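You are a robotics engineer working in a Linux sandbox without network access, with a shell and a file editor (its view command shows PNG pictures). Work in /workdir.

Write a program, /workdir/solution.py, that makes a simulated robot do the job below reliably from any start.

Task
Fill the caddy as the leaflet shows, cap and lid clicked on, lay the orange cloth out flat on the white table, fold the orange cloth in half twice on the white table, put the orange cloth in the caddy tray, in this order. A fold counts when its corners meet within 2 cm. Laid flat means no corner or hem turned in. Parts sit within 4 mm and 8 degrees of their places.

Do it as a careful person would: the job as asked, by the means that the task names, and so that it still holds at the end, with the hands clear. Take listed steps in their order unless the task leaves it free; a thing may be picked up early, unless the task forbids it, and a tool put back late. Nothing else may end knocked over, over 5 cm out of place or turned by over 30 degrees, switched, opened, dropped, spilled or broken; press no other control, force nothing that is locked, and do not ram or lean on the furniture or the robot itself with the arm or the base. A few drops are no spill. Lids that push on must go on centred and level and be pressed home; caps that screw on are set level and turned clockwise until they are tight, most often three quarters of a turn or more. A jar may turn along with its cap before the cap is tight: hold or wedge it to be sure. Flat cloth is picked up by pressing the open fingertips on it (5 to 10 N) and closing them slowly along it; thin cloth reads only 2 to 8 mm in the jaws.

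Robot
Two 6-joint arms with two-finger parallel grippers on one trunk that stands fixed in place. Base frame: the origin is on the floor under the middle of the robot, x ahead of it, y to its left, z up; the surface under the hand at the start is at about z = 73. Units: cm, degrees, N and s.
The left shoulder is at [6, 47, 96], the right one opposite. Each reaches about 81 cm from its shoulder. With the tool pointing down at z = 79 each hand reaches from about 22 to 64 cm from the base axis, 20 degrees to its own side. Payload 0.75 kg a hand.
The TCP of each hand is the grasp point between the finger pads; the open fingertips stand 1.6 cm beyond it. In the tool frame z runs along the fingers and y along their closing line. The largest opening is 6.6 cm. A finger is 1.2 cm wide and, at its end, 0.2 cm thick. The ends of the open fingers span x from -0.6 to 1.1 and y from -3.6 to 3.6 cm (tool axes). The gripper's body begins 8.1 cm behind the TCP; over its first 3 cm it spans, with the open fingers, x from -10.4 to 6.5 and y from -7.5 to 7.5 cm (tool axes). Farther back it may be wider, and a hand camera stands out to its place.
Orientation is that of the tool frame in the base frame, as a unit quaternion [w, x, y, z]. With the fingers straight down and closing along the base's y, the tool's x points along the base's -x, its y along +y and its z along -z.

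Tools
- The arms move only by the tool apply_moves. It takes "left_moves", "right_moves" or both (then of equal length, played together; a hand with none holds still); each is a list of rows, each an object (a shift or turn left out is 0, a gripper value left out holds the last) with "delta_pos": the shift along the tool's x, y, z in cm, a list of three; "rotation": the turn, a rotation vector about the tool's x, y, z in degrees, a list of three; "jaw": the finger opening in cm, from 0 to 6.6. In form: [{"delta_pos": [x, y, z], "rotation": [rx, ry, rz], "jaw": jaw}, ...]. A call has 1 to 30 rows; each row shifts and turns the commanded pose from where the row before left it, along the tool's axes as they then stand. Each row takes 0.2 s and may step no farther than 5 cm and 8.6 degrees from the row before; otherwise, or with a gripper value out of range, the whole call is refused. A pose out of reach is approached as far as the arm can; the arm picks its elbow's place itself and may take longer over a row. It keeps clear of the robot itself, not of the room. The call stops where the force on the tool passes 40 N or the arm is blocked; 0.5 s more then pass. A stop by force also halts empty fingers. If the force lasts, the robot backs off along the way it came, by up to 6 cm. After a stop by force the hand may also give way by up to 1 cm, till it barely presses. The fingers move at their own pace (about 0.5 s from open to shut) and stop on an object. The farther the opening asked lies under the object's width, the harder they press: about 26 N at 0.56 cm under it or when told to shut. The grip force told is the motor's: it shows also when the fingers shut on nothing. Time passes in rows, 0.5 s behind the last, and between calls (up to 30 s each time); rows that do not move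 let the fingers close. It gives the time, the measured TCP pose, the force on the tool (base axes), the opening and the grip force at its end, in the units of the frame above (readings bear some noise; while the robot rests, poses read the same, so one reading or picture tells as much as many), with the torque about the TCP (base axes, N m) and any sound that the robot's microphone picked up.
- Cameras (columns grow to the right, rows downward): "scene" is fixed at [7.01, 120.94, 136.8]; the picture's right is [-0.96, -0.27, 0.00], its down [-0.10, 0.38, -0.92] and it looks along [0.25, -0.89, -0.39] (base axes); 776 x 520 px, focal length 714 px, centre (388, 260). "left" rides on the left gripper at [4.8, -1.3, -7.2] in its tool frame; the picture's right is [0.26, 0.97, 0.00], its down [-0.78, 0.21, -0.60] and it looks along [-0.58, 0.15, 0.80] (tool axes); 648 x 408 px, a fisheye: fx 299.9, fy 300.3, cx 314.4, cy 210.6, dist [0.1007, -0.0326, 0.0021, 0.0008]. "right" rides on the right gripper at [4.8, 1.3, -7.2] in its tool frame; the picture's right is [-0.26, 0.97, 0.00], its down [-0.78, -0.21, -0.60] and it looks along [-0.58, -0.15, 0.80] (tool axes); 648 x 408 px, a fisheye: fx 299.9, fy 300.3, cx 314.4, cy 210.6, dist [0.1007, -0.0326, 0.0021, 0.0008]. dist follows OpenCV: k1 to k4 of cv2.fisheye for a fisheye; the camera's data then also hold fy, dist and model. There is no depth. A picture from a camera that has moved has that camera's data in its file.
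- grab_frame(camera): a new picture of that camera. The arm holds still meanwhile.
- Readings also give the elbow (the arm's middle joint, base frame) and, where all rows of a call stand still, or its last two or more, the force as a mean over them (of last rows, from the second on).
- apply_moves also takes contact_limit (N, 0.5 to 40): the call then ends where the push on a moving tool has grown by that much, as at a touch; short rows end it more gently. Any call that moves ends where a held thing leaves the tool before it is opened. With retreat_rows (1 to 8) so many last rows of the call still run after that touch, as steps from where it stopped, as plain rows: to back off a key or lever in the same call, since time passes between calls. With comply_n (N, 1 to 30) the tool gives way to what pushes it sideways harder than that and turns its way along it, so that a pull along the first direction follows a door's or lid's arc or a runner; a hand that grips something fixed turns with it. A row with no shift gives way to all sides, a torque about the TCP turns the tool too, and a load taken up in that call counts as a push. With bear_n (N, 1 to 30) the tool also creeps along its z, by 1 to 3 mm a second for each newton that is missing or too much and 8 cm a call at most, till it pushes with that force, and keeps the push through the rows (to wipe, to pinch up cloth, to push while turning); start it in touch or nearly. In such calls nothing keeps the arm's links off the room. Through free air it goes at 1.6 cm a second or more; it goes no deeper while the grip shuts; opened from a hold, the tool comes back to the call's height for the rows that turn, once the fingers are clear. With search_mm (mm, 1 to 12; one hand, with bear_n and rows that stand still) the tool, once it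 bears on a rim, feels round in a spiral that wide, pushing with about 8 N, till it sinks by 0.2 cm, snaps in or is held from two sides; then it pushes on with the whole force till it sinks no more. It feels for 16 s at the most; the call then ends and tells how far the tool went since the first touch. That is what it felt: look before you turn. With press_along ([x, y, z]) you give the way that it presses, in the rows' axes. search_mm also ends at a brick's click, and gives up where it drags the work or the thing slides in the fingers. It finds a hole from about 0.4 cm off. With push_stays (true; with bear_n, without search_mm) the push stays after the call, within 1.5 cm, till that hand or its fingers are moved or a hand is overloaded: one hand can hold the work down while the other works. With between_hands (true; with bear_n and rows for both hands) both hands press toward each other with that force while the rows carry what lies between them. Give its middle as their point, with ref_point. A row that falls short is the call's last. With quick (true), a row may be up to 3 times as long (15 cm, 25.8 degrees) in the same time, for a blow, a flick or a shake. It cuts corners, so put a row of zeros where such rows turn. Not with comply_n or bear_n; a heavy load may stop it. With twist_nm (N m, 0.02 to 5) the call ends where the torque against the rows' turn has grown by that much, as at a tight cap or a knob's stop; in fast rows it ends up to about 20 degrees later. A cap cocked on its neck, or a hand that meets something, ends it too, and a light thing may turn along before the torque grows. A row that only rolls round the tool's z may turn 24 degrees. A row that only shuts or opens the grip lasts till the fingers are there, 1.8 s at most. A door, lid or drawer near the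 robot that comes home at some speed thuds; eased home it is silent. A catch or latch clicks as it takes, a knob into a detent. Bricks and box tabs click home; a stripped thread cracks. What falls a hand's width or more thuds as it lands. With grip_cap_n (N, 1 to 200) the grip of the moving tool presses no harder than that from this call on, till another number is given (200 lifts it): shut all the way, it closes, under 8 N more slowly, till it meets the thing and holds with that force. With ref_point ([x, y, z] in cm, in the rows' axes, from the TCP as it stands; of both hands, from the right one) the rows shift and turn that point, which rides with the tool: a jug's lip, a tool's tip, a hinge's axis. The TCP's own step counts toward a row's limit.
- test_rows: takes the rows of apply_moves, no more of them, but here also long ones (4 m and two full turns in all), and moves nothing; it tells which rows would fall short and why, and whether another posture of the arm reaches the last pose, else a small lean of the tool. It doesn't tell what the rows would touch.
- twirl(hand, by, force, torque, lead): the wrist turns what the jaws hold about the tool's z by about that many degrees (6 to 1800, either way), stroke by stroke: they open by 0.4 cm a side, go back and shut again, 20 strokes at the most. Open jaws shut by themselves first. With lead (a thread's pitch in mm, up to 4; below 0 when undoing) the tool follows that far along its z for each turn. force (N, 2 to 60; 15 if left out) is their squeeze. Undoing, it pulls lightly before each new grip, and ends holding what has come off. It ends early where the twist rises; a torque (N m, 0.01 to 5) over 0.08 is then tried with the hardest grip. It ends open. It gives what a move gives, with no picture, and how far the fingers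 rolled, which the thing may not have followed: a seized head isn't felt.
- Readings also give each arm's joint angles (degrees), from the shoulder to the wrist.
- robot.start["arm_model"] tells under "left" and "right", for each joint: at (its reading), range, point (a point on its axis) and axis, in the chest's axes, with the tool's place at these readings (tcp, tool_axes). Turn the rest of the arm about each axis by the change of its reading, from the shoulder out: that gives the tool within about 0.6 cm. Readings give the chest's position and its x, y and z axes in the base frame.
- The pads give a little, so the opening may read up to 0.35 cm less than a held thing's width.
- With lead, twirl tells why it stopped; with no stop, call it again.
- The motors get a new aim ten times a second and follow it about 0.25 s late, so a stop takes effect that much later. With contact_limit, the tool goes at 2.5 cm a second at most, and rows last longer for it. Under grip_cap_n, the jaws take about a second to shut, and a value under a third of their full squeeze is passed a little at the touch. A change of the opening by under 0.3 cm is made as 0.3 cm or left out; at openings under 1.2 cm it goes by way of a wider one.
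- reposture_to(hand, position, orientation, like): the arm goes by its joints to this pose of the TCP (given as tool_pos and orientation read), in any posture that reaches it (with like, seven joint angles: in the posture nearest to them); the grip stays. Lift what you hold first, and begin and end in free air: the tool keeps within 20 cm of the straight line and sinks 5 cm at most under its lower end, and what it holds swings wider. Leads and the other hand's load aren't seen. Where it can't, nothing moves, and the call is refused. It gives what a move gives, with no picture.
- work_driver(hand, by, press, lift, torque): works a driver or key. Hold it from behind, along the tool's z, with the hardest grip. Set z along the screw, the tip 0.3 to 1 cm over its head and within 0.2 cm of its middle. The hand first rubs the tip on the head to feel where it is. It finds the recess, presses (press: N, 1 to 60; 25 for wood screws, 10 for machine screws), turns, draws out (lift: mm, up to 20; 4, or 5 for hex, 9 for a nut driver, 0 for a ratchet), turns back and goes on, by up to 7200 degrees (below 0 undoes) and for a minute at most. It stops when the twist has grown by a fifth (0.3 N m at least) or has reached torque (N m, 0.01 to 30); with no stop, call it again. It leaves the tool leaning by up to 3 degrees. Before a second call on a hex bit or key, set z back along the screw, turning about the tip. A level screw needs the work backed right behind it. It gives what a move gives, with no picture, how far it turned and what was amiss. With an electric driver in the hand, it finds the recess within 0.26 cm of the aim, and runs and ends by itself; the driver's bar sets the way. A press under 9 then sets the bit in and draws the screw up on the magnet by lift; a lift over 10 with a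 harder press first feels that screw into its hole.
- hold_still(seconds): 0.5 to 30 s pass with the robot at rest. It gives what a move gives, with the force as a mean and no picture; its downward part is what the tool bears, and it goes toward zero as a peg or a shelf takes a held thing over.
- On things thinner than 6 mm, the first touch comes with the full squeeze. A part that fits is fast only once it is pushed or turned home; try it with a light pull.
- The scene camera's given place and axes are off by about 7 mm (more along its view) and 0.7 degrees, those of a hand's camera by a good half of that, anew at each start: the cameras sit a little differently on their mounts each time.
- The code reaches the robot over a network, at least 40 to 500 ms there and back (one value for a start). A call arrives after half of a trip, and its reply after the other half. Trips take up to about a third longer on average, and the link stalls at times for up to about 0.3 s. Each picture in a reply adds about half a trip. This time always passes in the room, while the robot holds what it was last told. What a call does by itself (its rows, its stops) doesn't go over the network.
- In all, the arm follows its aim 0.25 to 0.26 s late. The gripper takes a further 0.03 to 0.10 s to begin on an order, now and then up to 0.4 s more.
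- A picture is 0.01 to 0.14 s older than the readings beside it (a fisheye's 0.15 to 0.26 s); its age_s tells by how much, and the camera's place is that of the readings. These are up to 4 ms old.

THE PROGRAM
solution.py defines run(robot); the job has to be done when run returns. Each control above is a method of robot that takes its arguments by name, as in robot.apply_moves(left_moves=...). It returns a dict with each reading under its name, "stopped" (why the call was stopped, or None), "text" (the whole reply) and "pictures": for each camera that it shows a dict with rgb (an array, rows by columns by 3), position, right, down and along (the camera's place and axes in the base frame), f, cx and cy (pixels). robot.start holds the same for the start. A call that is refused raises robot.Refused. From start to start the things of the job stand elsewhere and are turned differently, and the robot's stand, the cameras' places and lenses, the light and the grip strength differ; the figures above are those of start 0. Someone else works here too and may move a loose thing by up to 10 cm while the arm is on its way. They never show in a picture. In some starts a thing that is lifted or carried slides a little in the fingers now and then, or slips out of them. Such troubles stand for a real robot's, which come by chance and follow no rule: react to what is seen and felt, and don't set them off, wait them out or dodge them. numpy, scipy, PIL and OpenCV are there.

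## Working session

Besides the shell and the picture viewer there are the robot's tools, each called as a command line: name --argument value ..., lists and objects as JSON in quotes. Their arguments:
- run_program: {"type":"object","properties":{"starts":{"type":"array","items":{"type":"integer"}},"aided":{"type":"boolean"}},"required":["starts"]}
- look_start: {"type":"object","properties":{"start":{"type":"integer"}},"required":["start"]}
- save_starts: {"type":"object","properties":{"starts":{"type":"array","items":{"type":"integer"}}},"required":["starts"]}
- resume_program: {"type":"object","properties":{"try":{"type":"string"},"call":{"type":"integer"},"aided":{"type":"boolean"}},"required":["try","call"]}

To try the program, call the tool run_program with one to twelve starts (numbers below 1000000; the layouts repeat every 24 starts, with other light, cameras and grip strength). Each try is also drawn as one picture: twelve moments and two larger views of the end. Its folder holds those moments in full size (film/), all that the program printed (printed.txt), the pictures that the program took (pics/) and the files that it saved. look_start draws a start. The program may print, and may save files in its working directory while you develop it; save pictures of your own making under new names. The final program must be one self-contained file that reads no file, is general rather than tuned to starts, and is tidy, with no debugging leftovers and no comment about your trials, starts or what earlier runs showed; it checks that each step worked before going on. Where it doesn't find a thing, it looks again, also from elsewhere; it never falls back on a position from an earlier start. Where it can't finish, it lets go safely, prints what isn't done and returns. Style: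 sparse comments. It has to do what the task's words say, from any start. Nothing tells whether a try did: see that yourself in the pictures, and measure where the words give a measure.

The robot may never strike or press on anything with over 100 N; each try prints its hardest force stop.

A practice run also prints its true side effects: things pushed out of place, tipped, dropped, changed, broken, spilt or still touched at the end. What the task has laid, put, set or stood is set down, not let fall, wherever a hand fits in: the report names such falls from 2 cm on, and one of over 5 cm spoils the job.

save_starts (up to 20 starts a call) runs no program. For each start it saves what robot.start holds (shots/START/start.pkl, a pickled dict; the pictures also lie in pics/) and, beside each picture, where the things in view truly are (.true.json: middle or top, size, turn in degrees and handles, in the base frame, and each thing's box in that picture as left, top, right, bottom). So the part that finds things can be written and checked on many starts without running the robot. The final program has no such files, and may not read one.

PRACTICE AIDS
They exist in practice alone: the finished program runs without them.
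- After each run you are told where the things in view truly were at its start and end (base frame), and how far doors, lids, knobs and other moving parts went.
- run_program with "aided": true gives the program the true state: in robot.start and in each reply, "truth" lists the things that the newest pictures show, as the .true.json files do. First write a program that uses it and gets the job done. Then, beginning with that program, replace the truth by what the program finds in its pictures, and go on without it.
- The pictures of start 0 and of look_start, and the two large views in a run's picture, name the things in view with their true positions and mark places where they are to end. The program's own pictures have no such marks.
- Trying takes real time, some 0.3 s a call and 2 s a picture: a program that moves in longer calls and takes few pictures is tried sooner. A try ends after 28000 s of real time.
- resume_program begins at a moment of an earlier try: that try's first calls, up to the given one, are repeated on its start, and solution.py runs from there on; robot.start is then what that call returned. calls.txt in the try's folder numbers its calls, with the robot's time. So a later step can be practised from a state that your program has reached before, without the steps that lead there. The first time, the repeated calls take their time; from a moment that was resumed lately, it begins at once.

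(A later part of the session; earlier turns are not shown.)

```bash
cd /workdir && cat src/a_core.py src/d_arm.py src/e_cell.py
```

```text
import collections
import itertools
import math

import cv2
import numpy as np
from scipy import ndimage
from scipy.optimize import least_squares
from scipy.spatial.transform import Rotation

UP = np.array([0.0, 0.0, 1.0])
TABLE = 73.0
UPPER_ARM, FOREARM, HAND, LOWEST_RISE = 30.59, 30.0, 19.97, 8.7


class Trouble(Exception):
    """A step that cannot be finished."""


def vec(*a):
    return np.array(a, float)


def norm(v):
    return float(np.linalg.norm(v))


def unit(v):
    return np.asarray(v, float) / max(norm(v), 1e-9)


def capped(v, length):
    return unit(v) * min(norm(v), length)


def at(xy, z):
    return vec(xy[0], xy[1], z)


def wrap(a, period=360.0):
    return (a + period / 2) % period - period / 2


def heading(v):
    return math.degrees(math.atan2(v[1], v[0]))


def toward(angle):
    return vec(math.cos(math.radians(angle)), math.sin(math.radians(angle)))


def turn(rotvec_deg):
    return Rotation.from_rotvec(np.radians(rotvec_deg)).as_matrix()


def turn_of(matrix):
    return np.degrees(Rotation.from_matrix(matrix).as_rotvec())


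def tipped(tilt):
    return turn([tilt[1], -tilt[0], 0])


def attitude(yaw, tilt=(0, 0)):
    """Tool axes. The camera looks toward yaw; the fingers are tipped toward tilt, by its length in degrees."""
    return tipped(tilt) @ turn([0, 0, yaw]) @ np.diag([-1.0, 1.0, -1.0])


def angles_of(R):
    tilt = math.degrees(math.acos(np.clip(-R[2, 2], -1, 1))) * unit(R[:2, 2])
    return heading(-(tipped(tilt).T @ R)[:, 0]), tilt


def pose(p, yaw, tilt=(0, 0)):
    """A hand's pose as six numbers that may be interpolated."""
    return np.r_[p, yaw, tilt].astype(float)


def axes(q):
    return attitude(q[3], q[4:])


# ---------------------------------------------------------------- the arms

def raised(q, by):
    return q + vec(0, 0, by, 0, 0, 0)


def tip_of(q):
    return q[:3] + axes(q) @ PAD


def tip_pose(p, yaw, tilt=(0, 0)):
    return pose(p - attitude(yaw, tilt) @ PAD, yaw, tilt)


def clearance(q, gap, balls):
    """Least distance from the hand at a pose to balls (x, y, z, radius), or to each of several sets of them."""
    x, y, z = np.moveaxis((balls[..., :3] - q[:3]) @ axes(q), -1, 0)
    y, back = np.abs(y), np.clip(PAD[2] - z, 0, 7)

    def box(x0, x1, y0, y1, end):
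        return np.linalg.norm([np.maximum(np.maximum(x0 - x, x - x1), 0), np.maximum(np.maximum(y0 - y, y - y1), 0),
                               np.maximum(z - end, 0)], axis=0)

    fingers = box(-0.16 - 0.4 * back, 0.83 + 0.31 * back, gap / 2, gap / 2 + 0.25 + 0.41 * back, PAD[2])
    body = [box(-3.5, 3.5, 0, 7.5, -8), box(-10.4, 0, 0, 3.2, -8), box(-12, 0, 0, 3.2, -9), box(0, 6.5, 0, 3.2, -6.3)]
    return (np.minimum.reduce([fingers, *body]) - balls[..., 3]).min(-1)


def sunk(balls, *depths):
    """Balls as a hand meets them from several heights."""
    return np.vstack([balls - (0, 0, depth, 0) for depth in depths])


def hand_balls(q):
    balls = np.array([(0, 0, -1, 2.8), (0, 0, -5.5, 4), (0, 5, -10, 3), (0, -5, -10, 3), (-8.8, 0, -11.8, 3.3),
                      (4, 0, -9, 2.8), (0, 0, -12, 4.5), (0, 0, -19, 4.5)])
    return np.column_stack([q[:3] + balls[:, :3] @ axes(q).T, balls[:, 3]])


def parted(poses, room):
    """The poses of both hands, leaned apart about their fingertips as far as is needed to leave room between them."""
    if len(poses) < 2:
        return poses
    a, b = poses.values()
    inward = unit((b - a)[:2])
    for lean in range(0, 32, 2):
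        pair = [tip_pose(tip_of(q), q[3], q[4:] + way * lean * inward) for q, way in ((a, 1), (b, -1))]
        if clearance(pair[0], 1, hand_balls(pair[1])) > room:
            break
    return dict(zip(poses, pair))


class Arm:
    """One arm. Poses are true ones: the readings, corrected for the offsets of the joints."""
    PLAY = vec(0.28, 0.8, 0.4, 0.22, 0.17, 0.4)  # degrees by which friction lets each joint trail its command
    SAG = vec(0, -0.4, 0, 0, 0, 0)

    def __init__(self, rig, side):
        self.rig, self.side, self.sign = rig, side, 1 if side == 'left' else -1
        self.shoulder = vec(*rig.robot.start['arm_model'][side]['point'][1]) + rig.robot.start['chest position']
        self.mount = Mount(side)
        self.offsets, self.sag = np.zeros(6), self.SAG
        self.read(rig.robot.start)
        self.sync()

    def read(self, reply):
        w, x, y, z = reply[self.side + '_orientation']
        self.reading = vec(*reply[self.side + '_tool_pos']), Rotation.from_quat([x, y, z, w]).as_matrix()
        self.gap, self.force = reply[self.side + '_finger_gap'], vec(*reply[self.side + '_force'])

    def sync(self):
        self.command = self.reading

    def bound_drift(self):
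        """In free air the command lies no farther from the reading than load and friction can hold the arm."""
        lag = self.joints_to(*self.command)
        excess = self.levers(*self.reading) @ (lag - np.clip(lag, self.SAG - self.PLAY - 0.9, self.SAG + self.PLAY + 0.9))
        self.command = self.command[0] - excess[:3], turn(-excess[3:]) @ self.command[1]
        self.sag = np.clip(np.clip(self.SAG, lag - self.PLAY, lag + self.PLAY), -1.1, 1.1)

    def links(self, p, R):
        """Wrist and elbow from the shoulder, and the axes of the six joints, with the tool at a pose."""
        wrist = p - HAND * R[:, 2] - self.shoulder
        out, side = unit(wrist[:2]), unit(vec(-wrist[1], wrist[0], 0))
        bent = math.degrees(math.acos(min(1.0, norm(wrist) / (UPPER_ARM + FOREARM))))
        r, z = UPPER_ARM * toward(heading((norm(wrist[:2]), wrist[2])) + bent)
        forearm = unit(wrist - at(r * out, z))
        return wrist, at(r * out, z), np.array([UP, side, side, forearm, unit(np.cross(forearm, R[:, 2])), R[:, 2]])

    def levers(self, p, R):
        """The shift and the turn of the tool for a degree of each joint."""
        wrist, elbow, joints = self.links(p, R)
        arms = p - self.shoulder - np.array([0 * wrist, 0 * wrist, elbow, wrist, wrist, wrist])
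        return np.hstack([np.radians(np.cross(joints, arms)), joints]).T

    def true(self, p, R):
        error = self.levers(p, R) @ self.offsets
        return p + error[:3], turn(error[3:]) @ R

    def told(self, q, rounds=3):
        """What the robot reads when the hand is truly at a pose."""
        goal = p, R = q[:3], axes(q)
        for _ in range(rounds):
            error = self.levers(p, R) @ self.offsets
            p, R = goal[0] - error[:3], turn(-error[3:]) @ goal[1]
        return p, R

    def as_pose(self, p, R):
        yaw, tilt = angles_of(R)
        return pose(p, self.yaw_at(p, yaw), tilt)

    @property
    def now(self):
        return self.as_pose(*self.true(*self.reading))

    @property
    def aim(self):
        return self.as_pose(*self.true(*self.command))

    @property
    def tip(self):
        return tip_of(self.now)

    def azimuth(self, p):
        return heading(p[:2] - self.shoulder[:2])

    def yaw_at(self, p, yaw):
        return self.azimuth(p) + wrap(yaw - self.azimuth(p))

    def spare(self, q):
        """By about how many cm a pose lies within reach and within the wrist's ranges."""
        p, R = self.told(q, 1)
        wrist, _, (_, side, _, forearm, hinge, along) = self.links(p, R)
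        bend, roll = (math.degrees(math.acos(np.clip(c, -1, 1))) for c in (forearm @ along, hinge @ side))
        yaw = q[3] - self.azimuth(q)
        spin = yaw + wrap(heading((hinge @ R[:, 1], -hinge @ R[:, 0])) - yaw)
        r, z = norm(wrist[:2]), wrist[2]
        outer = UPPER_ARM + FOREARM - norm(wrist)
        if heading((r, z)) < LOWEST_RISE and r > UPPER_ARM:
            outer = FOREARM - norm(vec(r, z) - UPPER_ARM * toward(LOWEST_RISE))
        return min(outer, norm(wrist) - 16, (bend - 15) / 5, (124 - bend) / 3, (140 - roll) / 8, (172 - abs(spin)) / 5)

    def eased(self, q, spare=1.0, most=70):
        """The pose, leaned outward about the fingertips as far as is needed to reach it."""
        tip, best = tip_of(q), (self.spare(q), q)
        for lean in np.arange(1.5, min(most, 38 + 3 * (tip[2] - TABLE)) - norm(q[4:]), 1.5):
            if best[0] >= spare:
                break
            leaned = tip_pose(tip, q[3], q[4:] + lean * toward(self.azimuth(tip)))
            best = max(best, (self.spare(leaned), leaned), key=lambda option: option[0])
        return best[1]

    def tip_at(self, p, yaw=None, tilt=(0, 0)):
        return self.eased(tip_pose(p, self.azimuth(p) if yaw is None else self.yaw_at(p, yaw), tilt))

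    def viewing(self, target, height, yaw, tilt=(0, 0)):
        """A pose that shows the target just short of the gap between the fingers, the camera so far above it."""
        R = attitude(yaw, tilt)
        ray = R @ self.mount.R @ vec(0, -0.25, 1)
        return pose(target + ray * height / ray[2] - R @ self.mount.p, yaw, tilt)

    def rows(self, poses, jaw=None):
        rows = []
        for q in poses:
            (p0, R0), (p, R) = self.command, self.told(q)
            shift, spin = capped((p - p0) @ R0, 4.98), capped(turn_of(R0.T @ R), 8.55)
            row = {'delta_pos': shift.tolist(), 'rotation': spin.tolist()}
            rows.append(row if jaw is None else dict(row, jaw=float(jaw)))
            self.command = p0 + R0 @ shift, R0 @ turn(spin)
        return rows

    def go(self, *way, **options):
        return self.rig.go({self: way}, **options)

    def fly(self, *way, **options):
        """A long move through free air; by the joints if the wrist cannot follow the straight way."""
        stopped = self.go(*way, step=4.8, rest=1, **options)
        if stopped == 'out of reach':
            p, R = self.told(raised(way[-1], max(0, TABLE + 22 - way[-1][2])))
            try:
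                self.read(self.rig.robot.reposture_to(hand=self.side, position=p.tolist(), like=[0, 20, 0, 80, 0, 80, 0],
                                                      orientation=np.roll(Rotation.from_matrix(R).as_quat(), 1).tolist()))
            except self.rig.robot.Refused:
                return stopped
            self.sync()
            stopped = self.go(way[-1], rest=1, **options)
        self.bound_drift()
        return stopped

    def joints_to(self, p, R):
        return np.linalg.solve(self.levers(*self.reading), np.r_[p - self.reading[0], turn_of(R @ self.reading[1].T)])

    def led(self, start, goal):
        """A short way's ends, each joint given the lead that its friction and its load take up."""
        (p0, R0), (p, R) = self.told(start), self.told(goal)
        levers = self.levers(p0, R0)
        wanted = np.linalg.solve(levers, np.r_[p - p0, turn_of(R @ R0.T)])
        lead = levers @ (self.sag + self.PLAY * np.clip(wanted / 0.1, -1, 1))
        return [self.as_pose(end[:3] + lead[:3], turn(lead[3:]) @ axes(end)) for end in (start, goal)]

    def tracing(self, poses, gaps):
        """Rows that follow poses exactly, with an opening for each."""
        poses = [self.eased(q, 0.3) for q in poses]
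        rows = self.rows([self.led(start, goal)[1] for start, goal in zip([self.now] + poses, poses)])
        return [dict(row, jaw=float(gap)) for row, gap in zip(rows, gaps)]

    def learn_sag(self, before):
        moved, lag = -self.joints_to(*before), self.joints_to(*self.command)
        sag = self.sag + np.where(np.abs(moved) > 0.3, 0.6, 0) * (lag - self.PLAY * np.sign(moved) - self.sag)
        self.sag = np.clip(np.clip(sag, lag - self.PLAY, lag + self.PLAY), -1.1, 1.1)

    def creep(self, q, step=0.4, free=True):
        return self.rig.creep({self: q}, step, free)

    def settle(self, q, within, tries=3):
        for _ in range(tries):
            self.creep(q, max(0.3, norm(q[:3] - self.now[:3]) / 4))
            miss = tip_of(q) - self.tip
            if norm(miss[:2]) < within and abs(miss[2]) < 0.25:
                return

    def note_settle(self, *a):
        pass

    def jaw(self, opening, **options):
        return self.go(self.aim, jaw=opening, **options)

    def press(self, force, rest, **options):
        return self.rig.press({self: [{}] * rest}, force, **options)

    def unload(self):
        """Ends a push: the stop at a touch makes the robot take the measured pose as its command."""
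        self.rig.play({self: [{'delta_pos': (-0.3 * UP @ self.command[1]).tolist()}] * 8}, contact_limit=0.5)
        self.sync()

    def look(self):
        return self.placed(View(self.rig.robot.grab_frame(camera=self.side)['pictures'][self.side]))

    def placed(self, view):
        if self.mount.share < 0.85 and self.gap > 6:
            self.mount.measure(view, self.gap)
        view.arm, view.reading, view.whole = self, self.reading, view.clear
        view.clear = view.clear & ~self.mount.fingers(view, self.gap)
        return self.reckon(view)

    def reckon(self, view, error=np.zeros(6)):
        """Sets a view's pose by the readings that it was taken at."""
        p, R = self.true(*view.reading)
        R = turn(error[3:]) @ R
        view.R, view.p = R @ self.mount.R, p + error[:3] + R @ self.mount.p
        return view

    def error_in(self, view):
        """By how much the readings miss a view that was placed by the caddy."""
        R = view.R @ self.mount.R.T
        return np.r_[view.p - R @ self.mount.p - view.reading[0], turn_of(R @ view.reading[1].T)]


def in_steps(paths, cm, degrees):
    fine = {arm: path[:1] for arm, path in paths.items()}
    for goals in list(zip(*paths.values()))[1:]:
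        spans = [goal - fine[arm][-1] for arm, goal in zip(paths, goals)]
        n = max(1, *(math.ceil(max(norm(s[:3]) / cm, norm(s[3:]) / degrees)) for s in spans))
        for arm, span in zip(paths, spans):
            fine[arm] += [fine[arm][-1] + span * k / n for k in range(1, n + 1)]
    return fine


class Rig:
    def __init__(self, robot):
        self.robot = robot
        self.left, self.right = Arm(self, 'left'), Arm(self, 'right')
        self.arms = (self.left, self.right)
        self.heard, self.clicked = '', False

    def go(self, ways, step=4.0, jaw=None, rest=0, **options):
        """Moves hands through equally many poses, in time with each other. Gives why it stopped, or None."""
        paths = in_steps({arm: [arm.aim, *way] for arm, way in ways.items()}, step, 7.0)
        steps = [parted(dict(zip(paths, poses)), 0) for poses in list(zip(*paths.values()))[1:]]
        paths = in_steps({arm: [arm.aim] + [arm.eased(poses[arm], 0.5) for poses in steps] for arm in ways}, 4.9, 8.2)
        jaws = jaw if isinstance(jaw, dict) else dict.fromkeys(ways, jaw)
        return self.play({arm: arm.rows(path[1:] + [path[-1]] * rest, jaws[arm]) for arm, path in paths.items()}, **options)

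    def press(self, rows, force, **options):
        """Plays rows while the hands bear down with a force."""
        along = unit(sum(-axes(arm.aim)[2] for arm in rows))
        stopped = self.play(rows, bear_n=force, press_along=along.tolist(), **options)
        for arm in () if stopped else rows:
            p, R = arm.command
            arm.command = p + R @ along * ((arm.reading[0] - p) @ R @ along + 0.2 + force / 15), R
        return stopped

    def creep(self, goals, step, free=True):
        """A short, slow and exact move. free: nothing is touched on the way."""
        before = {arm: arm.reading for arm in goals}
        stopped = self.go({arm: arm.led(arm.now, q) for arm, q in goals.items()}, step=step)
        for arm, q in goals.items():
            if free and not stopped:
                arm.learn_sag(before[arm])
            arm.note_settle(tip_of(q) - arm.tip)
        return stopped

    def play(self, rows, **options):
        self.heard = ''
        for k in range(0, max(map(len, rows.values())), 30):
            reply = self.robot.apply_moves(**{arm.side + '_moves': r[k:k + 30] for arm, r in rows.items()}, **options)
            self.heard += reply['text']
            self.clicked |= any(word in str(reply.get('heard')) for word in ('snap', 'click'))
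            stopped = reply['stopped'] or ('out of reach' if 'out of reach' in reply['text'] else None)
            for arm in self.arms:
                arm.read(reply)
                if arm in rows and stopped:
                    arm.sync()
            if stopped:
                return stopped
        return None


# ---------------------------------------------------------------- the work place

BENCH = (16.5, 83.0)  # front edge and top of the robot's own stand


class Cell(Rig):
    """The arms, and the caddy by which their readings are corrected."""

    def __init__(self, robot):
        super().__init__(robot)
        self.caddy, self.parts, self.fixtures = None, make_parts(), []
        self.views = [arm.placed(View(robot.start['pictures'][arm.side])) for arm in self.arms]

    def home(self, arm):
        return pose(arm.shoulder + vec(25, -3 * arm.sign, 4), 0)

    def park(self, *arms):
        ways = {arm: [raised(arm.aim, max(0, 92 - arm.aim[2])), self.home(arm)]
                for arm in arms if norm(arm.aim - self.home(arm)) > 3}
        if ways:
            self.go(ways, step=4.8)

    def look_from(self, arm, q, jaw=6.6):
        """A picture from high up, with the other arm out of the way."""
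        self.park(*[other for other in self.arms if other is not arm and abs(other.now[1] - q[1]) < 45])
        arm.fly(raised(arm.aim, max(0, 92 - arm.aim[2])), arm.eased(q), jaw=jaw)
        return arm.look()

    def facing(self, arm, p, target):
        """A pose at p that has the target in the open part of the picture."""
        yaw = arm.azimuth(p) + np.clip(wrap(heading(target - p) - arm.azimuth(p)), -150, 150)
        lean = math.degrees(math.atan2(norm((target - p)[:2]) + 4.8, p[2] + 7.2 - target[2])) - 20
        return pose(p, yaw, np.clip(lean, -15, 45) * toward(yaw))

    def adjust(self, views):
        """Fits the caddy's place and the offsets of all joints to views that were each placed by the caddy."""
        caddy, rows = self.caddy, views[0].grey.shape[0]
        usual = [np.linalg.inv(arm.levers(arm.shoulder + vec(42, 0, -8), attitude(0))) for arm in self.arms]

        def place(x):
            caddy.origin, caddy.R = at(x, TABLE), turn([0, 0, x[2]])
            errors = x[3:].reshape(-1, 6)
            for arm, to_joints, error in zip(self.arms, usual, errors):
                arm.offsets = to_joints @ error
            for view, error in zip(views, errors[2:]):
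                view.arm.reckon(view, error)

        def edges(x):
            place(x)
            kept, signs = zip(*map(caddy.edges_seen, views))

            def image(x):
                place(x)
                return np.concatenate([view.pixels(caddy.world(caddy.pairs[keep])) + (0, k * rows)
                                       for k, (view, keep) in enumerate(zip(views, kept))])

            return np.concatenate(signs), image

        x = np.r_[caddy.origin[:2], caddy.yaw, np.zeros(12), np.ravel([view.arm.error_in(view) for view in views])]
        yaw, doubt = (0, 0.5) if len(views) > 2 and abs(caddy.yaw) < 6 else (caddy.yaw, 20)  # nearly square is taken as square
        prior = (np.r_[x[:2], yaw, 0 * x[3:]],
                 np.r_[9, 9, doubt, ([0.2] * 3 + [2] * 3) * 2, ([0.1] * 3 + [0.15] * 3) * len(views)])
        x, share, _ = fit_edges(np.vstack([view.grey for view in views]), edges, x, prior, (3, 5, 4, 3, 2, 2), 5)
        place(x)
        self.fit_note = share, x
        return share > 0.7 and np.abs(x[15:]).max() < 0.6

    def sight(self, view, used):
        """Adds a view to those that the calibration rests on, if it shows the caddy."""
        caddy = self.caddy or Caddy.guess(view)
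        share, count = caddy.locate(view.arm.reckon(view), 1.5 if used and view.arm is self.left else 3, 3.5, 8)
        if share > 0.65 and count > 80:
            self.caddy = caddy
            used.append(view)
            return self.adjust(used)
        return False

    def calibrate(self):
        for y in (-25, -40, -12):
            self.caddy, used = None, []
            if y != -25 or not self.sight(self.views[1], used):
                self.views.append(self.look_from(self.right, pose(vec(32, y, 108), 0)))
                if not self.sight(self.views[-1], used):
                    continue
            middle, good = self.caddy.world([2, 0, 0]), []
            for arm, p in ((self.right, middle + vec(-17, -11, 31)), (self.right, middle + vec(-8, 0, 21)),
                           (self.right, middle + vec(-17, 19, 29)), (self.left, vec(30, max(middle[1] + 22, -8), 102))):
                self.views.append(self.look_from(arm, self.facing(arm, p, middle)))
                good.append(self.sight(self.views[-1], used))
            if good[-1] and len(used) > 3:
                for view in self.views:
                    view.arm.reckon(view)
                return
        raise Trouble('the cameras could not be set by the caddy')

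    def set_caddy(self, caddy):
        self.caddy = caddy
        for part in self.parts:
            if part.placed:
                part.base = caddy.place_of(part, part.seat)

    def find_caddy(self, arm, hold=None):
        """Looks for the caddy from high up, wherever it stands now."""
        middle = self.caddy.world([2, 0, 0])
        for offset in ((-15, 0, 31), (-15, 12, 33), (-15, -12, 33)):
            view = self.look_from(arm, self.facing(arm, middle + offset, middle), None if hold else 6.6)
            if hold:
                hold.part.hide(view, *hold.world())
            seen = Caddy.guess(view).seen_in(view, 3, 2.5, 8)
            if seen and seen.share > 0.55:
                return self.set_caddy(Caddy(seen.origin, seen.yaw))
        raise Trouble('the caddy was not found')

    def free_table(self, views):
        """Front, back, right and left bound of the bare table beside the caddy. What lies beyond is kept clear of."""
        right = self.caddy.world([(x, Caddy.HALF, 0) for x in (-Caddy.HALF, Caddy.END)])[:, 1].max()
        xs, ys = np.arange(19, 80, 0.25), np.arange(right + 2, 45, 0.5)
        grid = np.dstack([*np.meshgrid(xs, ys, indexing='ij'), np.full((len(xs), len(ys)), TABLE)])
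        steps, green, printed = [], False, False
        for view in views:
            px = view.pixels(grid)
            hue, saturation, value = np.moveaxis(sample(view.hsv, px, cv2.INTER_NEAREST), -1, 0)
            seen = ndimage.binary_erosion(view.sees(px), iterations=3, border_value=1)
            plain = seen & ~ndimage.binary_dilation(saturation > 0.3, iterations=6)
            shade = np.log(sample(view.rgb, px) + 10)
            steps.append(np.where(plain, np.abs(np.roll(shade, 2, 0) - np.roll(shade, -2, 0)).max(-1), np.nan))
            green = green | seen & (np.abs(hue - 75) < 30) & (saturation > 0.3)
            printed = printed | plain & (value < 0.7 * ndimage.maximum_filter(value, (7, 1)))
        step = np.ma.median(np.ma.masked_invalid(np.hstack(steps)[3:80]), 1).filled(0)
        lines = (step == ndimage.maximum_filter1d(step, 9)) & (step >= 0.5 * (step.max() + np.median(step)))
        self.room_note = step
        front = xs[3:80][lines].max() + 1.2
        back = grid[printed & (grid[..., 0] > front + 36), 0].min(initial=80) - 3
        labels, _ = ndimage.label(ndimage.binary_opening(green, iterations=2) & (grid[..., 0] < back) & (grid[..., 0] > front))
        large = (labels > 0) & (np.bincount(labels.ravel())[labels] > 200) & (grid[..., 1] > right + 20)
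        left = grid[large, 1].min(initial=45)
        self.fixtures += [(back + 1 + z / 2, y, TABLE + z, 1) for y in np.arange(right - 20, 40, 2) for z in range(0, 27, 2)]
        self.fixtures += [(x, left + 2 + z / 2, TABLE + z, 2) for x in np.arange(front + 12, back, 2) for z in range(0, 8, 2)]
        return front, back, right, left

    def obstacles(self, but=None):
        """What a hand may run into, as balls."""
        caddy, edge = self.caddy, Caddy.HALF - 0.2
        balls = [(BENCH[0] - 2, y, BENCH[1] - 2, 4.5) for y in range(-60, 60, 2)]
        balls += [(*caddy.world([*p, 1.7]), 0.5) for u in np.linspace(-edge, edge, 20) for e in (-edge, edge)
                  for p in ((u, e), (e, u))]
        balls += [(*caddy.world([x + r * math.cos(a), y + r * math.sin(a), top - 0.4]), 0.4)
                  for x, y, _, r, top in Caddy.SOCKETS.values() for a in np.arange(0, 6.2, 0.5)]
        balls += [ball for part in self.parts if part is not but and part.base is not None for ball in part.balls()]
        return np.array(balls + self.fixtures)
```

```bash
cd /workdir && cat src/f_sheet.py src/i_fill.py exp/common.py exp/clothlog.py exp/g1.py
```

```text
# ---------------------------------------------------------------- the cloth as seen from above

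SIDE = 27.0


def across(v):
    return vec(-v[1], v[0])


def angle_between(a, b):
    return abs(wrap(heading(a) - heading(b)))


def line_through(points):
    middle = points.mean(0)
    along = np.linalg.svd(points - middle, full_matrices=False)[2][0]
    return middle, along * np.sign(along @ (points[-1] - points[0]))


def in_order(corners):
    """Near right, near left, far right and far left corner."""
    corners = corners[np.argsort(corners[:, 0])]
    return [p for pair in (corners[:2], corners[2:]) for p in pair[np.argsort(pair[:, 1])]]


def box_of(sheet):
    return in_order(cv2.boxPoints(cv2.minAreaRect(np.float32(sheet.outline))).astype(float))


class Corner:
    """A convex corner of an outline. Its sides lead ahead and back along the outline and stay straight for runs."""

    def __init__(self, outline, index):
        self.index, self.sides, self.runs, middles = index, [], [], []
        for way in (1, -1):
            points = outline[(index + way * np.arange(len(outline) // 2)) % len(outline)]
            end = 14
            for _ in range(4):
                middle, along = line_through(points[3:min(max(end - 3, 14), 40)])
                end = 3 + int(np.argmax(np.r_[np.abs((points[3:] - middle) @ across(along)) > 0.7, True]))
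            middles.append(middle)
            self.sides.append(along)
            self.runs.append(norm(points[end - 1] - points[0]))
        self.angle = angle_between(*self.sides)
        self.p = outline[index]
        meet = middles[0] + self.sides[0] * np.linalg.lstsq(np.column_stack(self.sides), middles[1] - middles[0], None)[0][0]
        self.blunt = norm(meet - self.p)
        if self.blunt < 1.2:
            self.p = meet
        self.trueness = math.exp(-((self.angle - 88) / 18) ** 2 - (self.blunt / 1.2) ** 2) * min(1, min(self.runs) / 6)


class Sheet:
    """The cloth's outline. Each later group of views overrides the earlier ones where it sees."""
    CELL, STEP, LOW = 0.2, 0.25, vec(18, -62)

    def __init__(self, *groups, level=TABLE + 0.15):
        grid = self.LOW + self.CELL * np.moveaxis(np.indices((290, 580)), 0, -1)
        points = np.dstack([grid, np.full(grid.shape[:2], level)])
        shown = np.full(grid.shape[:2], np.nan, np.float32)
        for views in groups:
            least = np.fmin.reduce([self.cloth_in(view, points) for view in views])
            shown = np.where(np.isnan(least), shown, least)
        self.groups, self.level, unseen = groups, level, np.isnan(shown)
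        self.unclear = ndimage.binary_dilation(unseen, iterations=3).view(np.uint8)
        labels, n = ndimage.label(cv2.morphologyEx((shown > 0.42).view(np.uint8), cv2.MORPH_OPEN, np.ones((3, 3), np.uint8)))
        sizes = np.bincount(labels.ravel(), minlength=2)[1:]
        self.found = sizes.max() * self.CELL ** 2 > 12
        self.corners, self.whole = [], False
        if not self.found:
            return
        self.mask = ndimage.binary_fill_holes(labels == 1 + sizes.argmax())
        self.mask |= (shown > 0.42) & ndimage.binary_dilation(self.mask, iterations=3)
        self.whole = not (ndimage.binary_dilation(self.mask, iterations=2) & ~self.mask & unseen).any()
        self.area = self.mask.sum() * self.CELL ** 2
        self.middle = grid[self.mask].mean(0)
        self.inside = np.float32(self.CELL * np.where(self.mask, ndimage.distance_transform_edt(self.mask) - 0.5,
                                                      0.5 - ndimage.distance_transform_edt(~self.mask)))
        contours = cv2.findContours(self.mask.view(np.uint8), cv2.RETR_EXTERNAL, cv2.CHAIN_APPROX_NONE)[0]
        ring = self.LOW + self.CELL * ndimage.gaussian_filter1d(max(contours, key=len)[:, 0, ::-1] * 1.0, 1, 0, mode='wrap')
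        if cv2.contourArea(np.float32(ring), True) < 0:
            ring = ring[::-1]
        ring = np.vstack([ring, ring[:1]])
        along = np.r_[0, np.cumsum(np.linalg.norm(np.diff(ring, axis=0), axis=1))]
        self.outline = np.column_stack([np.interp(np.arange(0, along[-1], self.STEP), along, c) for c in ring.T])
        ahead, back = np.roll(self.outline, -9, 0) - self.outline, self.outline - np.roll(self.outline, 9, 0)
        bend = wrap(np.degrees(np.arctan2(ahead[:, 1], ahead[:, 0]) - np.arctan2(back[:, 1], back[:, 0])))
        peaks = (bend > 28) & (bend == ndimage.maximum_filter1d(bend, 15, mode='wrap'))
        self.corners = [Corner(self.outline, k) for k in np.flatnonzero(peaks)]

    @staticmethod
    def cloth_in(view, points):
        """How orange each point looks; not a number where something dark or the picture's edge hides it."""
        hue, saturation, value = np.moveaxis(view.hsv, -1, 0)
        orange = saturation * np.clip(2 - np.abs(wrap(hue - COLOURS['orange'][0])) / 9, 0, 1)
        dark = cv2.dilate(((value < 0.42) & (saturation < 0.3)).view(np.uint8), np.ones((5, 5), np.uint8)) > 0
        px = view.pixels(points)
        hidden = (sample(dark.view(np.uint8), px, cv2.INTER_NEAREST) > 0) | ~view.sees(px)
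        return np.where(hidden, np.nan, sample(np.float32(orange), px))

    def value_at(self, image, points):
        return sample(image, ((np.asarray(points) - self.LOW) / self.CELL)[..., ::-1])

    def depth(self, points):
        """How far points lie inside the outline."""
        return self.value_at(self.inside, points)

    def creased(self, corner, inward):
        """How far inside the outline the last view still shows an edge or a roll, on the way in from a corner."""
        view = self.groups[-1][-1]
        ahead, aside = np.mgrid[-1:10.5:0.1, -2:2:0.1]
        points = corner + ahead[..., None] * inward + aside[..., None] * across(inward)
        px = view.pixels(np.dstack([points, np.full(ahead.shape, self.level)]))
        slope = 10 * ndimage.gaussian_gradient_magnitude(np.log(sample(view.rgb[..., 0], px) + 5), 1.5)
        depth = np.minimum(self.depth(points), (ahead - np.abs(aside)) / 1.414 + 0.5)
        inside = (depth > 0.4) & ndimage.binary_erosion(view.sees(px), iterations=5)
        depths = np.sort(depth[inside & (slope > max(0.3, 4 * np.median(slope[inside]) if inside.any() else 0))])
        return depths[-15] if len(depths) > 25 else 0.0

    def between(self, a, b):
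        """The outline from one corner ahead to another."""
        return np.roll(self.outline, -a.index, 0)[:(b.index - a.index) % len(self.outline) + 1]

    def edge_from(self, points, way):
        """How far it is from points on the cloth to its edge, going one way; None if that is not in plain view."""
        steps = np.arange(0, 7, 0.05)
        ends = steps[np.argmax(self.depth(points[:, None] + steps[:, None] * way) < 0, 1)]
        ends = ends[(ends > 0) & (self.value_at(self.unclear, points + ends[:, None] * way) == 0)]
        return np.median(ends) if len(ends) > 2 else None

    def corner_near(self, p, within):
        near = [c for c in self.corners if norm(c.p - p) < within and not self.value_at(self.unclear, self.outline[c.index])]
        return min(near, key=lambda c: norm(c.p - p) + abs(c.angle - 88) / 30, default=None)

    def quad(self):
        """The four corners that span most of the cloth, anticlockwise, and how far the outline strays from them."""
        if len(self.corners) < 4:
            return None, 99.0
        best = max(itertools.combinations(self.corners, 4), key=lambda cs: cv2.contourArea(np.float32([c.p for c in cs])))
        stray = max(np.abs((self.between(a, b) - a.p) @ across(unit(b.p - a.p))).max()
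                    for a, b in zip(best, best[1:] + best[:1]))
        return np.array([c.p for c in best]), stray


# ---------------------------------------------------------------- filling the caddy

class Hold:
    """A part in a hand: its base and its axis in the tool frame."""

    def __init__(self, arm, part):
        q = arm.now
        self.arm, self.part, self.pitch = arm, part, norm(q[4:])
        part.foot = part.hidden = 0.0
        self.base, self.axis = (part.base - q[:3]) @ axes(q) * [1, 0, 1], unit(UP @ axes(q) * [1, 0, 1])

    def world(self):
        q = self.arm.now
        return q[:3] + axes(q) @ self.base, axes(q) @ self.axis

    def pose(self, base, yaw, up=UP):
        """The hand's pose that stands the part on a point."""
        R = attitude(yaw, self.pitch * toward(yaw))
        R = Rotation.align_vectors([up], [R @ self.axis])[0].as_matrix() @ R
        return self.arm.as_pose(base - R @ self.base, R)

    def measure(self, view, hidden=0.0):
        """Follows the part if it has shifted in the fingers. hidden: how deep it is in its socket."""
        q, bands = self.arm.now, self.part.shown(hidden)
        best = self.part.fit(view, *self.world(), [0.15, 0.1, 0.15, 0.7, 1, 0.1], axes(q), bands)
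        trial, least = best, max(best[2] + 0.1, 0.55)
        for _ in range(3 if best[2] < 0.88 else 0):
            trial = self.part.fit(view, *trial[:2], [0.3, 0.1, 0.5, 1, 5, 0.1], axes(q), bands)
            if trial[2] > least:
                best, least = trial, trial[2]
        old = self.base, self.axis
        if best[2] > 0.55:
            self.base, self.axis = (best[0] - q[:3]) @ axes(q), best[1] @ axes(q)
        note('     in hand %.2f' % best[2], self.base - old[0], np.degrees(self.axis - old[1]).round(1))
        return best[2] > 0.55

    def kept(self):
        return abs(self.arm.gap - 2 * self.part.radius + 0.1) < 0.5


class Filling:
    def __init__(self, cell):
        self.cell, self.left, self.right = cell, cell.left, cell.right

    def on_table(self, base):
        return 20 < base[0] < self.cell.caddy.origin[0] + 19 and abs(base[1]) < 62

    def seek(self, part, views):
        found = part.find(views, self.on_table)
        part.base = part.base if found is None else found
        return found is not None

    def search(self, part):
        """Looks for a part from above, first where it was last seen."""
        spots = [vec(36, y) for y in (-30, -8, 14, -46)]
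        if part.base is not None:
            spots.insert(0, part.base[:2])
        views, part.base = [], None
        for spot in spots:
            arm = self.left if spot[1] > -2 else self.right
            views.append(self.cell.look_from(arm, arm.viewing(at(spot, TABLE), 36, arm.azimuth(spot))))
            if self.seek(part, views):
                note(self.cell.robot.n, '  found', part.name, part.base)
                return
        raise Trouble('the %s was not found' % part.name)

    def best_yaw(self, arm, pose_for, gap, balls, around=165, least=0.8):
        """The yaw at which the hand has most room to come straight down to a pose, or None."""
        best = (0.2, None)
        azimuth = arm.azimuth(pose_for(0))
        for off in np.linspace(-around, around, 23):
            q = pose_for(azimuth + off)
            spare = min(arm.spare(q), arm.spare(raised(q, 4)))
            if spare > least:
                room = min(clearance(raised(q, z), gap, balls) for z in (0, 2.5, 5, 8))
                best = max(best, (min(room, 2) + 0.1 * min(spare, 3) - 0.002 * abs(off), azimuth + off), key=lambda b: b[0])
        return best[1]

    def placing_yaw(self, arm, part, goal, pose_for, least):
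        balls = self.cell.obstacles(part)
        balls = balls[np.linalg.norm(balls[:, :2] - goal[:2], axis=1) > 3.1]
        return self.best_yaw(arm, pose_for, 2 * part.radius + 1.4, balls, 66, least)

    def plan_grasp(self, arm, part, goal):
        """A grasp from which the part can also be stood on the goal, or None."""
        balls = self.cell.obstacles(part)
        for pitch in range(8, 39, 3):
            def grasp(yaw, base=part.base):
                return tip_pose(base + part.grip * UP, yaw, pitch * toward(yaw))

            if self.placing_yaw(arm, part, goal, lambda yaw: grasp(yaw, goal), 2.0) is not None:
                yaw = self.best_yaw(arm, grasp, part.opening, balls)
                if yaw is not None:
                    return grasp(yaw)
        return None

    def travel(self, arm, q, part=None, **options):
        """Goes to a pose above everything on the way. A held part is carried no higher than need be."""
        high = TABLE + 14.5
        if part:
            balls, path = self.cell.obstacles(part), np.linspace(arm.tip, tip_of(q), 20)
            near = np.linalg.norm(balls[:, None, :2] - path[:, :2], axis=2).min(1) - balls[:, 3] < 6
            high = min(high, (balls[near, 2] + balls[near, 3]).max(initial=TABLE + 4) + 2.5) + part.grip
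        return arm.fly(raised(arm.aim, max(0, high - arm.tip[2])), raised(q, max(0, high - tip_of(q)[2])), q, **options)

    def let_go(self, arm, part):
        arm.go(raised(arm.aim, 0.2), jaw=2 * part.radius + 1.4, rest=2)
        arm.creep(raised(arm.now, part.height - part.grip + 2.5), 1.5, False)

    def pick(self, arm, part, q):
        """Grips a part. Gives the hold, or None if the grasp has to be planned anew."""
        expected, over = part.base, part.height - part.grip + 2.5
        self.cell.park(*[other for other in self.cell.arms if other is not arm])
        self.travel(arm, q + np.r_[-2 * toward(q[3]), over + 1.5, 0, 0, 0], jaw=part.opening)
        if not self.seek(part, [arm.look()]):
            note(self.cell.robot.n, '  NOT SEEN', part.name)
            return self.search(part)
        note(self.cell.robot.n, '  pick', arm.side, part.name, q.round(), 'seen', part.base - expected)
        if norm(part.base - expected) > 2.5:
            return None
        q[:3] += part.base - expected
        arm.go(raised(q, over))
        wait = max(0.3, 1.5 - part.grip)
        for _ in range(2):
            arm.settle(raised(q, wait), 0.3, 2)
            view = arm.look()
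            base, _, share = max((part.fit(view, part.base + 0.3 * at(toward(q[3]), 0) * k, UP, [0.5, 0.5, 0.25, 0.1, 0.1, 0.1])
                                  for k in (0, -1, 1)), key=lambda fit: fit[2])
            note('     close %.2f' % share, base - part.base, 'miss', base + part.grip * UP - arm.tip)
            if share < 0.4:
                arm.go(raised(q, over))
                return None
            q[:3] += base - part.base
            part.base = base
            if norm((tip_of(q) - arm.tip)[:2]) < 0.6 and share > 0.7:
                break
        arm.settle(q, 0.2, 2 if part.grip > 1.5 else 1)
        arm.jaw(0, rest=2)
        if part.foot:
            self.cell.fixtures.append((*part.base[:2], TABLE + 0.8, 2.4))
        hold = Hold(arm, part)
        note('     gap', arm.gap, hold.base, hold.axis)
        if not hold.kept():
            self.let_go(arm, part)
            return None
        arm.creep(raised(arm.now, 3.5), 1.0, False)
        return hold

    def sight_caddy(self, hold, slack):
        view = hold.arm.look()
        hold.measure(view)
        hold.part.hide(view, *hold.world())
        placed, clear = [part for part in self.cell.parts if part.placed], view.clear
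        for part in placed:
< truncated lines 301-327 >
...t.seat)
            yaw = self.placing_yaw(arm, part, seat, lambda yaw: hold.pose(seat, yaw), 0.5)
            if yaw is None:
                raise Trouble('the place of the %s is out of reach' % part.name)
            note('  bring', part.name, 'yaw', yaw, 'pitch', hold.pitch)
            self.travel(arm, hold.pose(cell.caddy.place_of(part, part.entry + 3.5), yaw), part)
            if not hold.kept():
                return None
            if self.sight_caddy(hold, 1.5):
                return yaw
            note('  CADDY NOT SEEN')
            cell.find_caddy(arm, hold)
        raise Trouble('the caddy could not be made out')

    def insert(self, hold):
        """Lowers a part into its place and presses it home. Tells whether it got there."""
        arm, part, cell = hold.arm, hold.part, self.cell
        depth, clicks = part.entry - part.seat, part.name != part.socket
        short = max(depth - 1.3, 0.1)

        def above(height):
            return hold.pose(cell.caddy.place_of(part, part.seat + height), yaw, cell.caddy.R[:, 2])

        def inside():
            return self.off(hold)[2] < short + 0.45 + 0.17 * min(attempt, 2) and norm(self.off(hold)[:2]) < 0.9 and hold.kept()

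        def state(label):
            note(cell.robot.n, '    ', label, self.off(hold), np.degrees(hold.world()[1])[:2].round(1), arm.gap, arm.force.round(),
                 [l[-20:] for l in cell.heard.split('\n') if l.startswith('heard') or 'first touch' in l])

        yaw = None
        for attempt in range(6):
            yaw = self.bring(hold) if yaw is None else yaw
            if yaw is None:
                return False
            arm.settle(above(depth + 1.0), 0.3, 2)
            if not hold.kept():
                return False
            if not self.sight_caddy(hold, 0.4):
                yaw = None
                continue
            if norm(self.off(hold)[:2]) > 0.5:
                arm.settle(above(depth + 1.0), 0.2, 2)
                self.sight_caddy(hold, 0.4)
            arm.settle(above(depth + 0.4), 0.1)
            state('poised')
            cell.clicked = False
            arm.creep(above(short), 0.3, False)
            state('lowered')
            if not inside() and not cell.clicked:
                if not arm.press(9, rest=4, search_mm=3 + attempt // 2):
                    arm.unload()
                state('searched')
            if inside() and not clicks and self.off(hold)[2] > 0.6:
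                arm.creep(raised(arm.now, 0.1 - self.off(hold)[2]), 0.5, False)
                state('seated')
            elif inside() and clicks and not cell.clicked:
                arm.creep(raised(arm.now, -0.9 - self.off(hold)[2]), 0.3, False)
                state('pushed')
                arm.unload()
            if inside() and not cell.clicked:
                hold.measure(arm.look(), 0 if clicks else depth - self.off(hold)[2])
                state('checked')
            if cell.clicked or self.off(hold)[2] < 1.2 and inside():
                self.let_go(arm, part)
                return (not clicks or cell.clicked or self.press_home(part, above(0))) and self.seated(part)
            arm.creep(raised(arm.now, depth + 1.3 - self.off(hold)[2]), 0.8, False)
        raise Trouble('the %s would not go into its place' % part.name)

    def seated(self, part):
        """Whether the hand's camera shows a part upright in its place."""
        seat = self.cell.caddy.place_of(part, part.seat)
        hidden = part.entry - part.seat if part.name == part.socket else 0
        base, axis, share = part.fit(self.right.look(), seat, UP, [0.4, 0.4, 0.3, 1.5, 1.5, 0.1], bands=part.shown(hidden))
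        note(self.cell.robot.n, '    SEATED %.2f' % share, base - seat, np.degrees(axis[:2]))
        return share > 0.5 and norm(base - seat) < 1.2

    def press_home(self, part, q):
        """Presses on top of a lid or cap with both fingertips. Tells whether it clicked."""
        arm = self.right
        top = tip_pose(self.cell.caddy.place_of(part, part.seat + part.height), q[3], q[4:])
        arm.go(raised(top, 2.5), jaw=1.2 * part.radius, rest=1)
        arm.settle(raised(top, 1.1), 0.2)
        arm.creep(raised(top, -0.5), 0.4, False)
        if not self.cell.clicked:
            arm.press(28, rest=5)
        note(self.cell.robot.n, '    pressed home', self.cell.clicked, arm.tip - tip_of(top))
        arm.unload()
        arm.creep(raised(arm.now, 3), 1.5, False)
        return self.cell.clicked

    def relay(self, part):
        """The left hand brings a part within the right hand's reach."""
        balls, arm = self.cell.obstacles(part), self.left
        spots = [vec(x, y, TABLE) for x in range(30, 42, 2) for y in range(-10, 2, 2)]
        spot = max(spots, key=lambda p: min(7, (np.linalg.norm(balls[:, :2] - p[:2], axis=1) - balls[:, 3]).min())
                   - 0.05 * norm(p - vec(32, -5, TABLE)))
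        q = self.plan_grasp(arm, part, spot)
        note('  relay', part.name, spot, q)
        if q is None:
            raise Trouble('the %s is out of reach' % part.name)
        hold = self.pick(arm, part, q)
        if not hold:
            return
        yaw = self.best_yaw(arm, lambda yaw: hold.pose(spot, yaw), part.opening, balls)
        self.travel(arm, hold.pose(spot + 3 * UP, yaw), part)
        if hold.kept():
            hold.measure(arm.look())
            arm.settle(hold.pose(spot + 0.7 * UP, yaw), 1, 1)
            arm.creep(hold.pose(spot - 0.4 * UP, yaw), 0.4, False)
            note('  relayed', hold.world())
            self.let_go(arm, part)
        part.base = at(hold.world()[0], TABLE)

    def put(self, part):
        for _ in range(7):
            q = self.plan_grasp(self.right, part, self.cell.caddy.place_of(part, part.seat))
            if q is None:
                self.relay(part)
                continue
            hold = self.pick(self.right, part, q)
            if hold and self.insert(hold):
                part.base, part.placed = self.cell.caddy.place_of(part, part.seat), True
                return
            if hold:
                note(self.cell.robot.n, '  LOST', part.name, self.right.tip)
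                part.base = at(self.right.tip, TABLE)
                self.search(part)
        raise Trouble('the %s could not be taken' % part.name)

    def fill(self):
        for part in self.cell.parts:
            self.seek(part, self.cell.views)
        for part in self.cell.parts:
            if part.base is None:
                self.search(part)
        for part in self.cell.parts:
            self.put(part)

import pickle, time, os


class Logged:
    def __init__(self, robot):
        self._r = robot; self.start = robot.start; self.Refused = robot.Refused
        self._f = open('log.pkl', 'wb'); self.n = 0; self.t0 = time.time(); self.last = robot.start; self.truth = {}
        self._dump('start', {}, robot.start)
    def _dump(self, name, kw, r):
        r = dict(r)
        for t in r.get('truth') or []: self.truth[t['name']] = t
        if r.get('pictures'):
            r['pictures'] = {c: dict(p, rgb=None) for c, p in r['pictures'].items()}
        pickle.dump((self.n, name, kw, r, time.time() - self.t0), self._f); self._f.flush()
    def __getattr__(self, name):
        fn = getattr(self._r, name)
        def call(**kw):
            r = fn(**kw); self.n += 1; self.last = r
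            self._dump(name, kw, r)
            if r.get('stopped') or 'out of reach' in r['text']: note(self.n, 'STOP', (r.get('stopped') or '')[:90] or [l for l in r['text'].split(chr(10)) if 'out of reach' in l][0][:120])
            return r
        return call

np.set_printoptions(precision=2, suppress=True, linewidth=170)
START = int(os.getcwd().split('start')[-1]) if 'start' in os.getcwd() else -1
_notes = open('notes.txt', 'w')
def note(*a):
    print(*[round(float(x), 2) if isinstance(x, (float, np.floating)) else x for x in a], file=_notes, flush=True)


def cloth(robot):
    t = robot.truth['orange cloth']
    return np.array(t['own_corners']), t


def spread_of(robot):
    C = cloth(robot)[0]; return np.array(sorted(norm(C[i] - C[j]) for i in range(4) for j in range(i))).round(1)


def dump_state(c, **more):
    st = dict(arms={a.side: {k: v for k, v in vars(a).items() if k not in ('rig', 'mount')} for a in c.arms},
              mounts={a.side: vars(a.mount) for a in c.arms}, caddy=vars(c.caddy), truth=c.robot.truth, n=c.robot.n,
              parts=[(p.base, p.placed, p.foot, p.hidden) for p in c.parts],
              cell={k: v for k, v in vars(c).items() if k not in ('robot', 'left', 'right', 'arms', 'caddy', 'parts', 'views')}, **more)
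    pickle.dump(st, open('state%03d.pkl' % c.robot.n, 'wb'))


def restore(robot, path):
    st = pickle.load(open(path, 'rb'))
    c = object.__new__(Cell); c.robot = robot; vars(c).update(st['cell']); c.views = []
    for side in ('left', 'right'):
        a = object.__new__(Arm); vars(a).update(st['arms'][side]); a.rig = c
        a.mount = object.__new__(Mount); vars(a.mount).update(st['mounts'][side])
        setattr(c, side, a)
    c.arms = (c.left, c.right); c.caddy = Caddy(); vars(c.caddy).update(st['caddy']); c.parts = make_parts()
    for p, s in zip(c.parts, st['parts']): p.base, p.placed, p.foot, p.hidden = s
    for k, t in st['truth'].items(): robot.truth.setdefault(k, t)
    robot.n = st['n']
    return c, st


def clear_parts(c):
    o = c.caddy.origin; last = None
    for n in ['screen spray', 'putty tin', 'spray cap', 'putty lid']:
        t = c.robot.truth.get(n)
        if t is None or t['centre'][1] < o[1] + 9.5: continue
        p = vec(*t['centre']); z = 77 if n == 'screen spray' else 73.2
        arm = c.right if p[1] < 0 else c.left
        if last not in (None, arm): c.park(last)
        last = arm
        q = arm.tip_at(at(p, z)); arm.go(raised(q, 14), raised(q, 3), q, jaw=6.6, step=4.8); arm.jaw(0, rest=1)
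        g = arm.tip_at(vec(o[0] - 24.5, p[1], z + 14), None)
        arm.go(raised(q, 12), g, step=4.8); arm.jaw(6.6)

def plan_pic(v, x=(20, 66), y=(-32, 36), cell=0.16):
    g = np.stack(np.meshgrid(np.arange(x[1], x[0], -cell), np.arange(y[1], y[0], -cell), indexing='ij'), -1)
    px = v.pixels(np.dstack([g, np.full(g.shape[:2], 73.2)]))
    im = sample(v.rgb / v.white * 215, px); ok = v.sees(px)
    return np.clip(im, 0, 255)[:, :, ::-1], ok, lambda p: tuple(int(round(a)) for a in ((y[1] - p[1]) / cell, (x[1] - p[0]) / cell))


class Enough(Exception): pass


class Watched(Folding):
    k = 0; im = None; LIMIT = 99; CAP = 1e9; PICS = False
    def save(self):
        if self.im is not None: cv2.imwrite('s%02d.png' % self.k, self.im)
    def dump(self):
        dump_state(self.cell, work={k: v for k, v in vars(self).items() if k not in ('cell', 'left', 'right', 'views', 'im', 'f')})
    def survey(self):
        S = super().survey(); robot = self.cell.robot
        y = round(S.middle[1])
        a, oa, f = plan_pic(self.views[-1][0], y=(y - 23, y + 23))
        self.im = np.ascontiguousarray(a.astype(np.uint8)); self.f = f; self.k += 1
        txt = ''; q, stray = S.quad()
        if self.k == 1: note('ROOM', self.front, self.right_end, self.left_end)
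        shape = '' if q is None else 'sides %s diag %s stray %.1f' % (np.linalg.norm(q - np.roll(q, 1, 0), axis=1).round(1), np.linalg.norm(q - np.roll(q, 2, 0), axis=1)[:2].round(1), stray)
        if 'orange cloth' in robot.truth:
            C, t = cloth(robot); txt = '%.2f' % t['lies_open']
            for i, p in enumerate(C): cv2.circle(self.im, f(p), 3, [(255, 0, 0), (255, 255, 0), (255, 0, 255), (255, 255, 255)][i], -1 if p[2] < 73.22 else 1)
            note(robot.n, 'SURVEY', self.k, 'area', S.area / 729, 'open', txt, C.round(1).ravel(), spread_of(robot), shape if S.area > 0.8 * 729 else '', 't', round(time.time() - robot.t0))
        else: note(robot.n, 'SURVEY', self.k, 'area', S.area / 729, shape)
        for c in S.corners: cv2.circle(self.im, f(c.p), 1, (0, 200, 0), -1)
        cv2.putText(self.im, '%d/%d a%.2f %s' % (START, self.k, S.area / 729, txt), (4, 14), 0, .5, (0, 0, 255), 1)
        self.save(); self.dump(); pickle.dump(S, open('sheet%02d.pkl' % self.k, 'wb')) if False else None
        if (self.k > self.LIMIT or time.time() - robot.t0 > self.CAP) and not getattr(self, 'folding', 0) and not self.is_flat(S) or time.time() - robot.t0 > self.CAP + 900: raise Enough()
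        return S
    def note_grasp(self, g, attempt):
        arm = g.arm; s = g.stance; line = toward(s.q[3] + 90) * s.opening / 2; t = arm.tip[:2]
        note(self.cell.robot.n, ' ', type(g).__name__, arm.side[0], attempt, 'corner', g.corner.round(1), 'off', (arm.tip - tip_of(s.q)).round(1), 'yaw', round(s.q[3]), 'skew', s.skew, 'pitch', s.pitch,
             'op', s.opening, *(('depth', g.depth, 'inset', g.inset, 'level', g.level, 'margin', g.margin_note) if isinstance(g, Hem) else ()), 'GAP', arm.gap)
        col = ((0, 0, 0) if isinstance(g, Pinch) else (200, 0, 0)) if arm.gap > 0.07 else (0, 0, 255)
        cv2.line(self.im, self.f(t + line), self.f(t - line), col, 2); cv2.putText(self.im, '%.2f' % arm.gap, self.f(t + (1.5, 2)), 0, .35, col, 1); self.save()
    def note_step(self, label, *a):
        c = self.cell; shown = label.split()[0] in self.PICS if self.PICS else False
        if shown: min(c.arms, key=lambda x: (x.gap > 2, x.sign)).look()
        fresh = (shown or label.startswith('landed') or label.startswith('land ') or label.startswith('trail')) and 'orange cloth' in c.robot.truth
        note(c.robot.n, '  ', label, *a, *['%s %s %.2f' % (x.side[0].upper(), x.tip.round(1), x.gap) for x in c.arms if x.gap < 2], '|', ' '.join(str(p) for p in cloth(c.robot)[0]) if fresh else '')
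    def lay_flat(self, ready):
        self.folding = 0; r = super().lay_flat(ready); self.folding = 1
        return r
    def shake_out(self, sheet):
        note('  SHAKE'); return super().shake_out(sheet)


class Gated(Watched):
    def stow(self, hem, length):
        if spread_of(self.cell.robot).max() > 2.5 and time.time() - self.cell.robot.t0 < self.CAP:
            note('GATED', spread_of(self.cell.robot)); raise Again()
        return super().stow(hem, length)
    def put_away(self):
        try: return super().put_away()
        except Again: return False


class Again(Exception): pass


def run(robot):
    robot = Logged(robot)
    import traceback
    try:
        c = Cell(robot)
        c.calibrate()
        sh, x = c.fit_note
        note('caddy', c.caddy.origin[:2], c.caddy.yaw, sh, x[3:15].round(1), np.abs(x[15:]).max())
        try:
            Filling(c).fill(); note(robot.n, 'FILLED', round(time.time() - robot.t0))
        except Exception:
            note(traceback.format_exc()); c.right.jaw(6.6); c.park(*c.arms)
        w = Gated(c); w.CAP = 3400; w.PICS = ('down', 'released')
        w.finish()
        note('END', c.caddy.local(cloth(robot)[0]).ravel(), spread_of(robot), round(time.time() - robot.t0))
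    except Exception:
        note(traceback.format_exc()[-700:])
```

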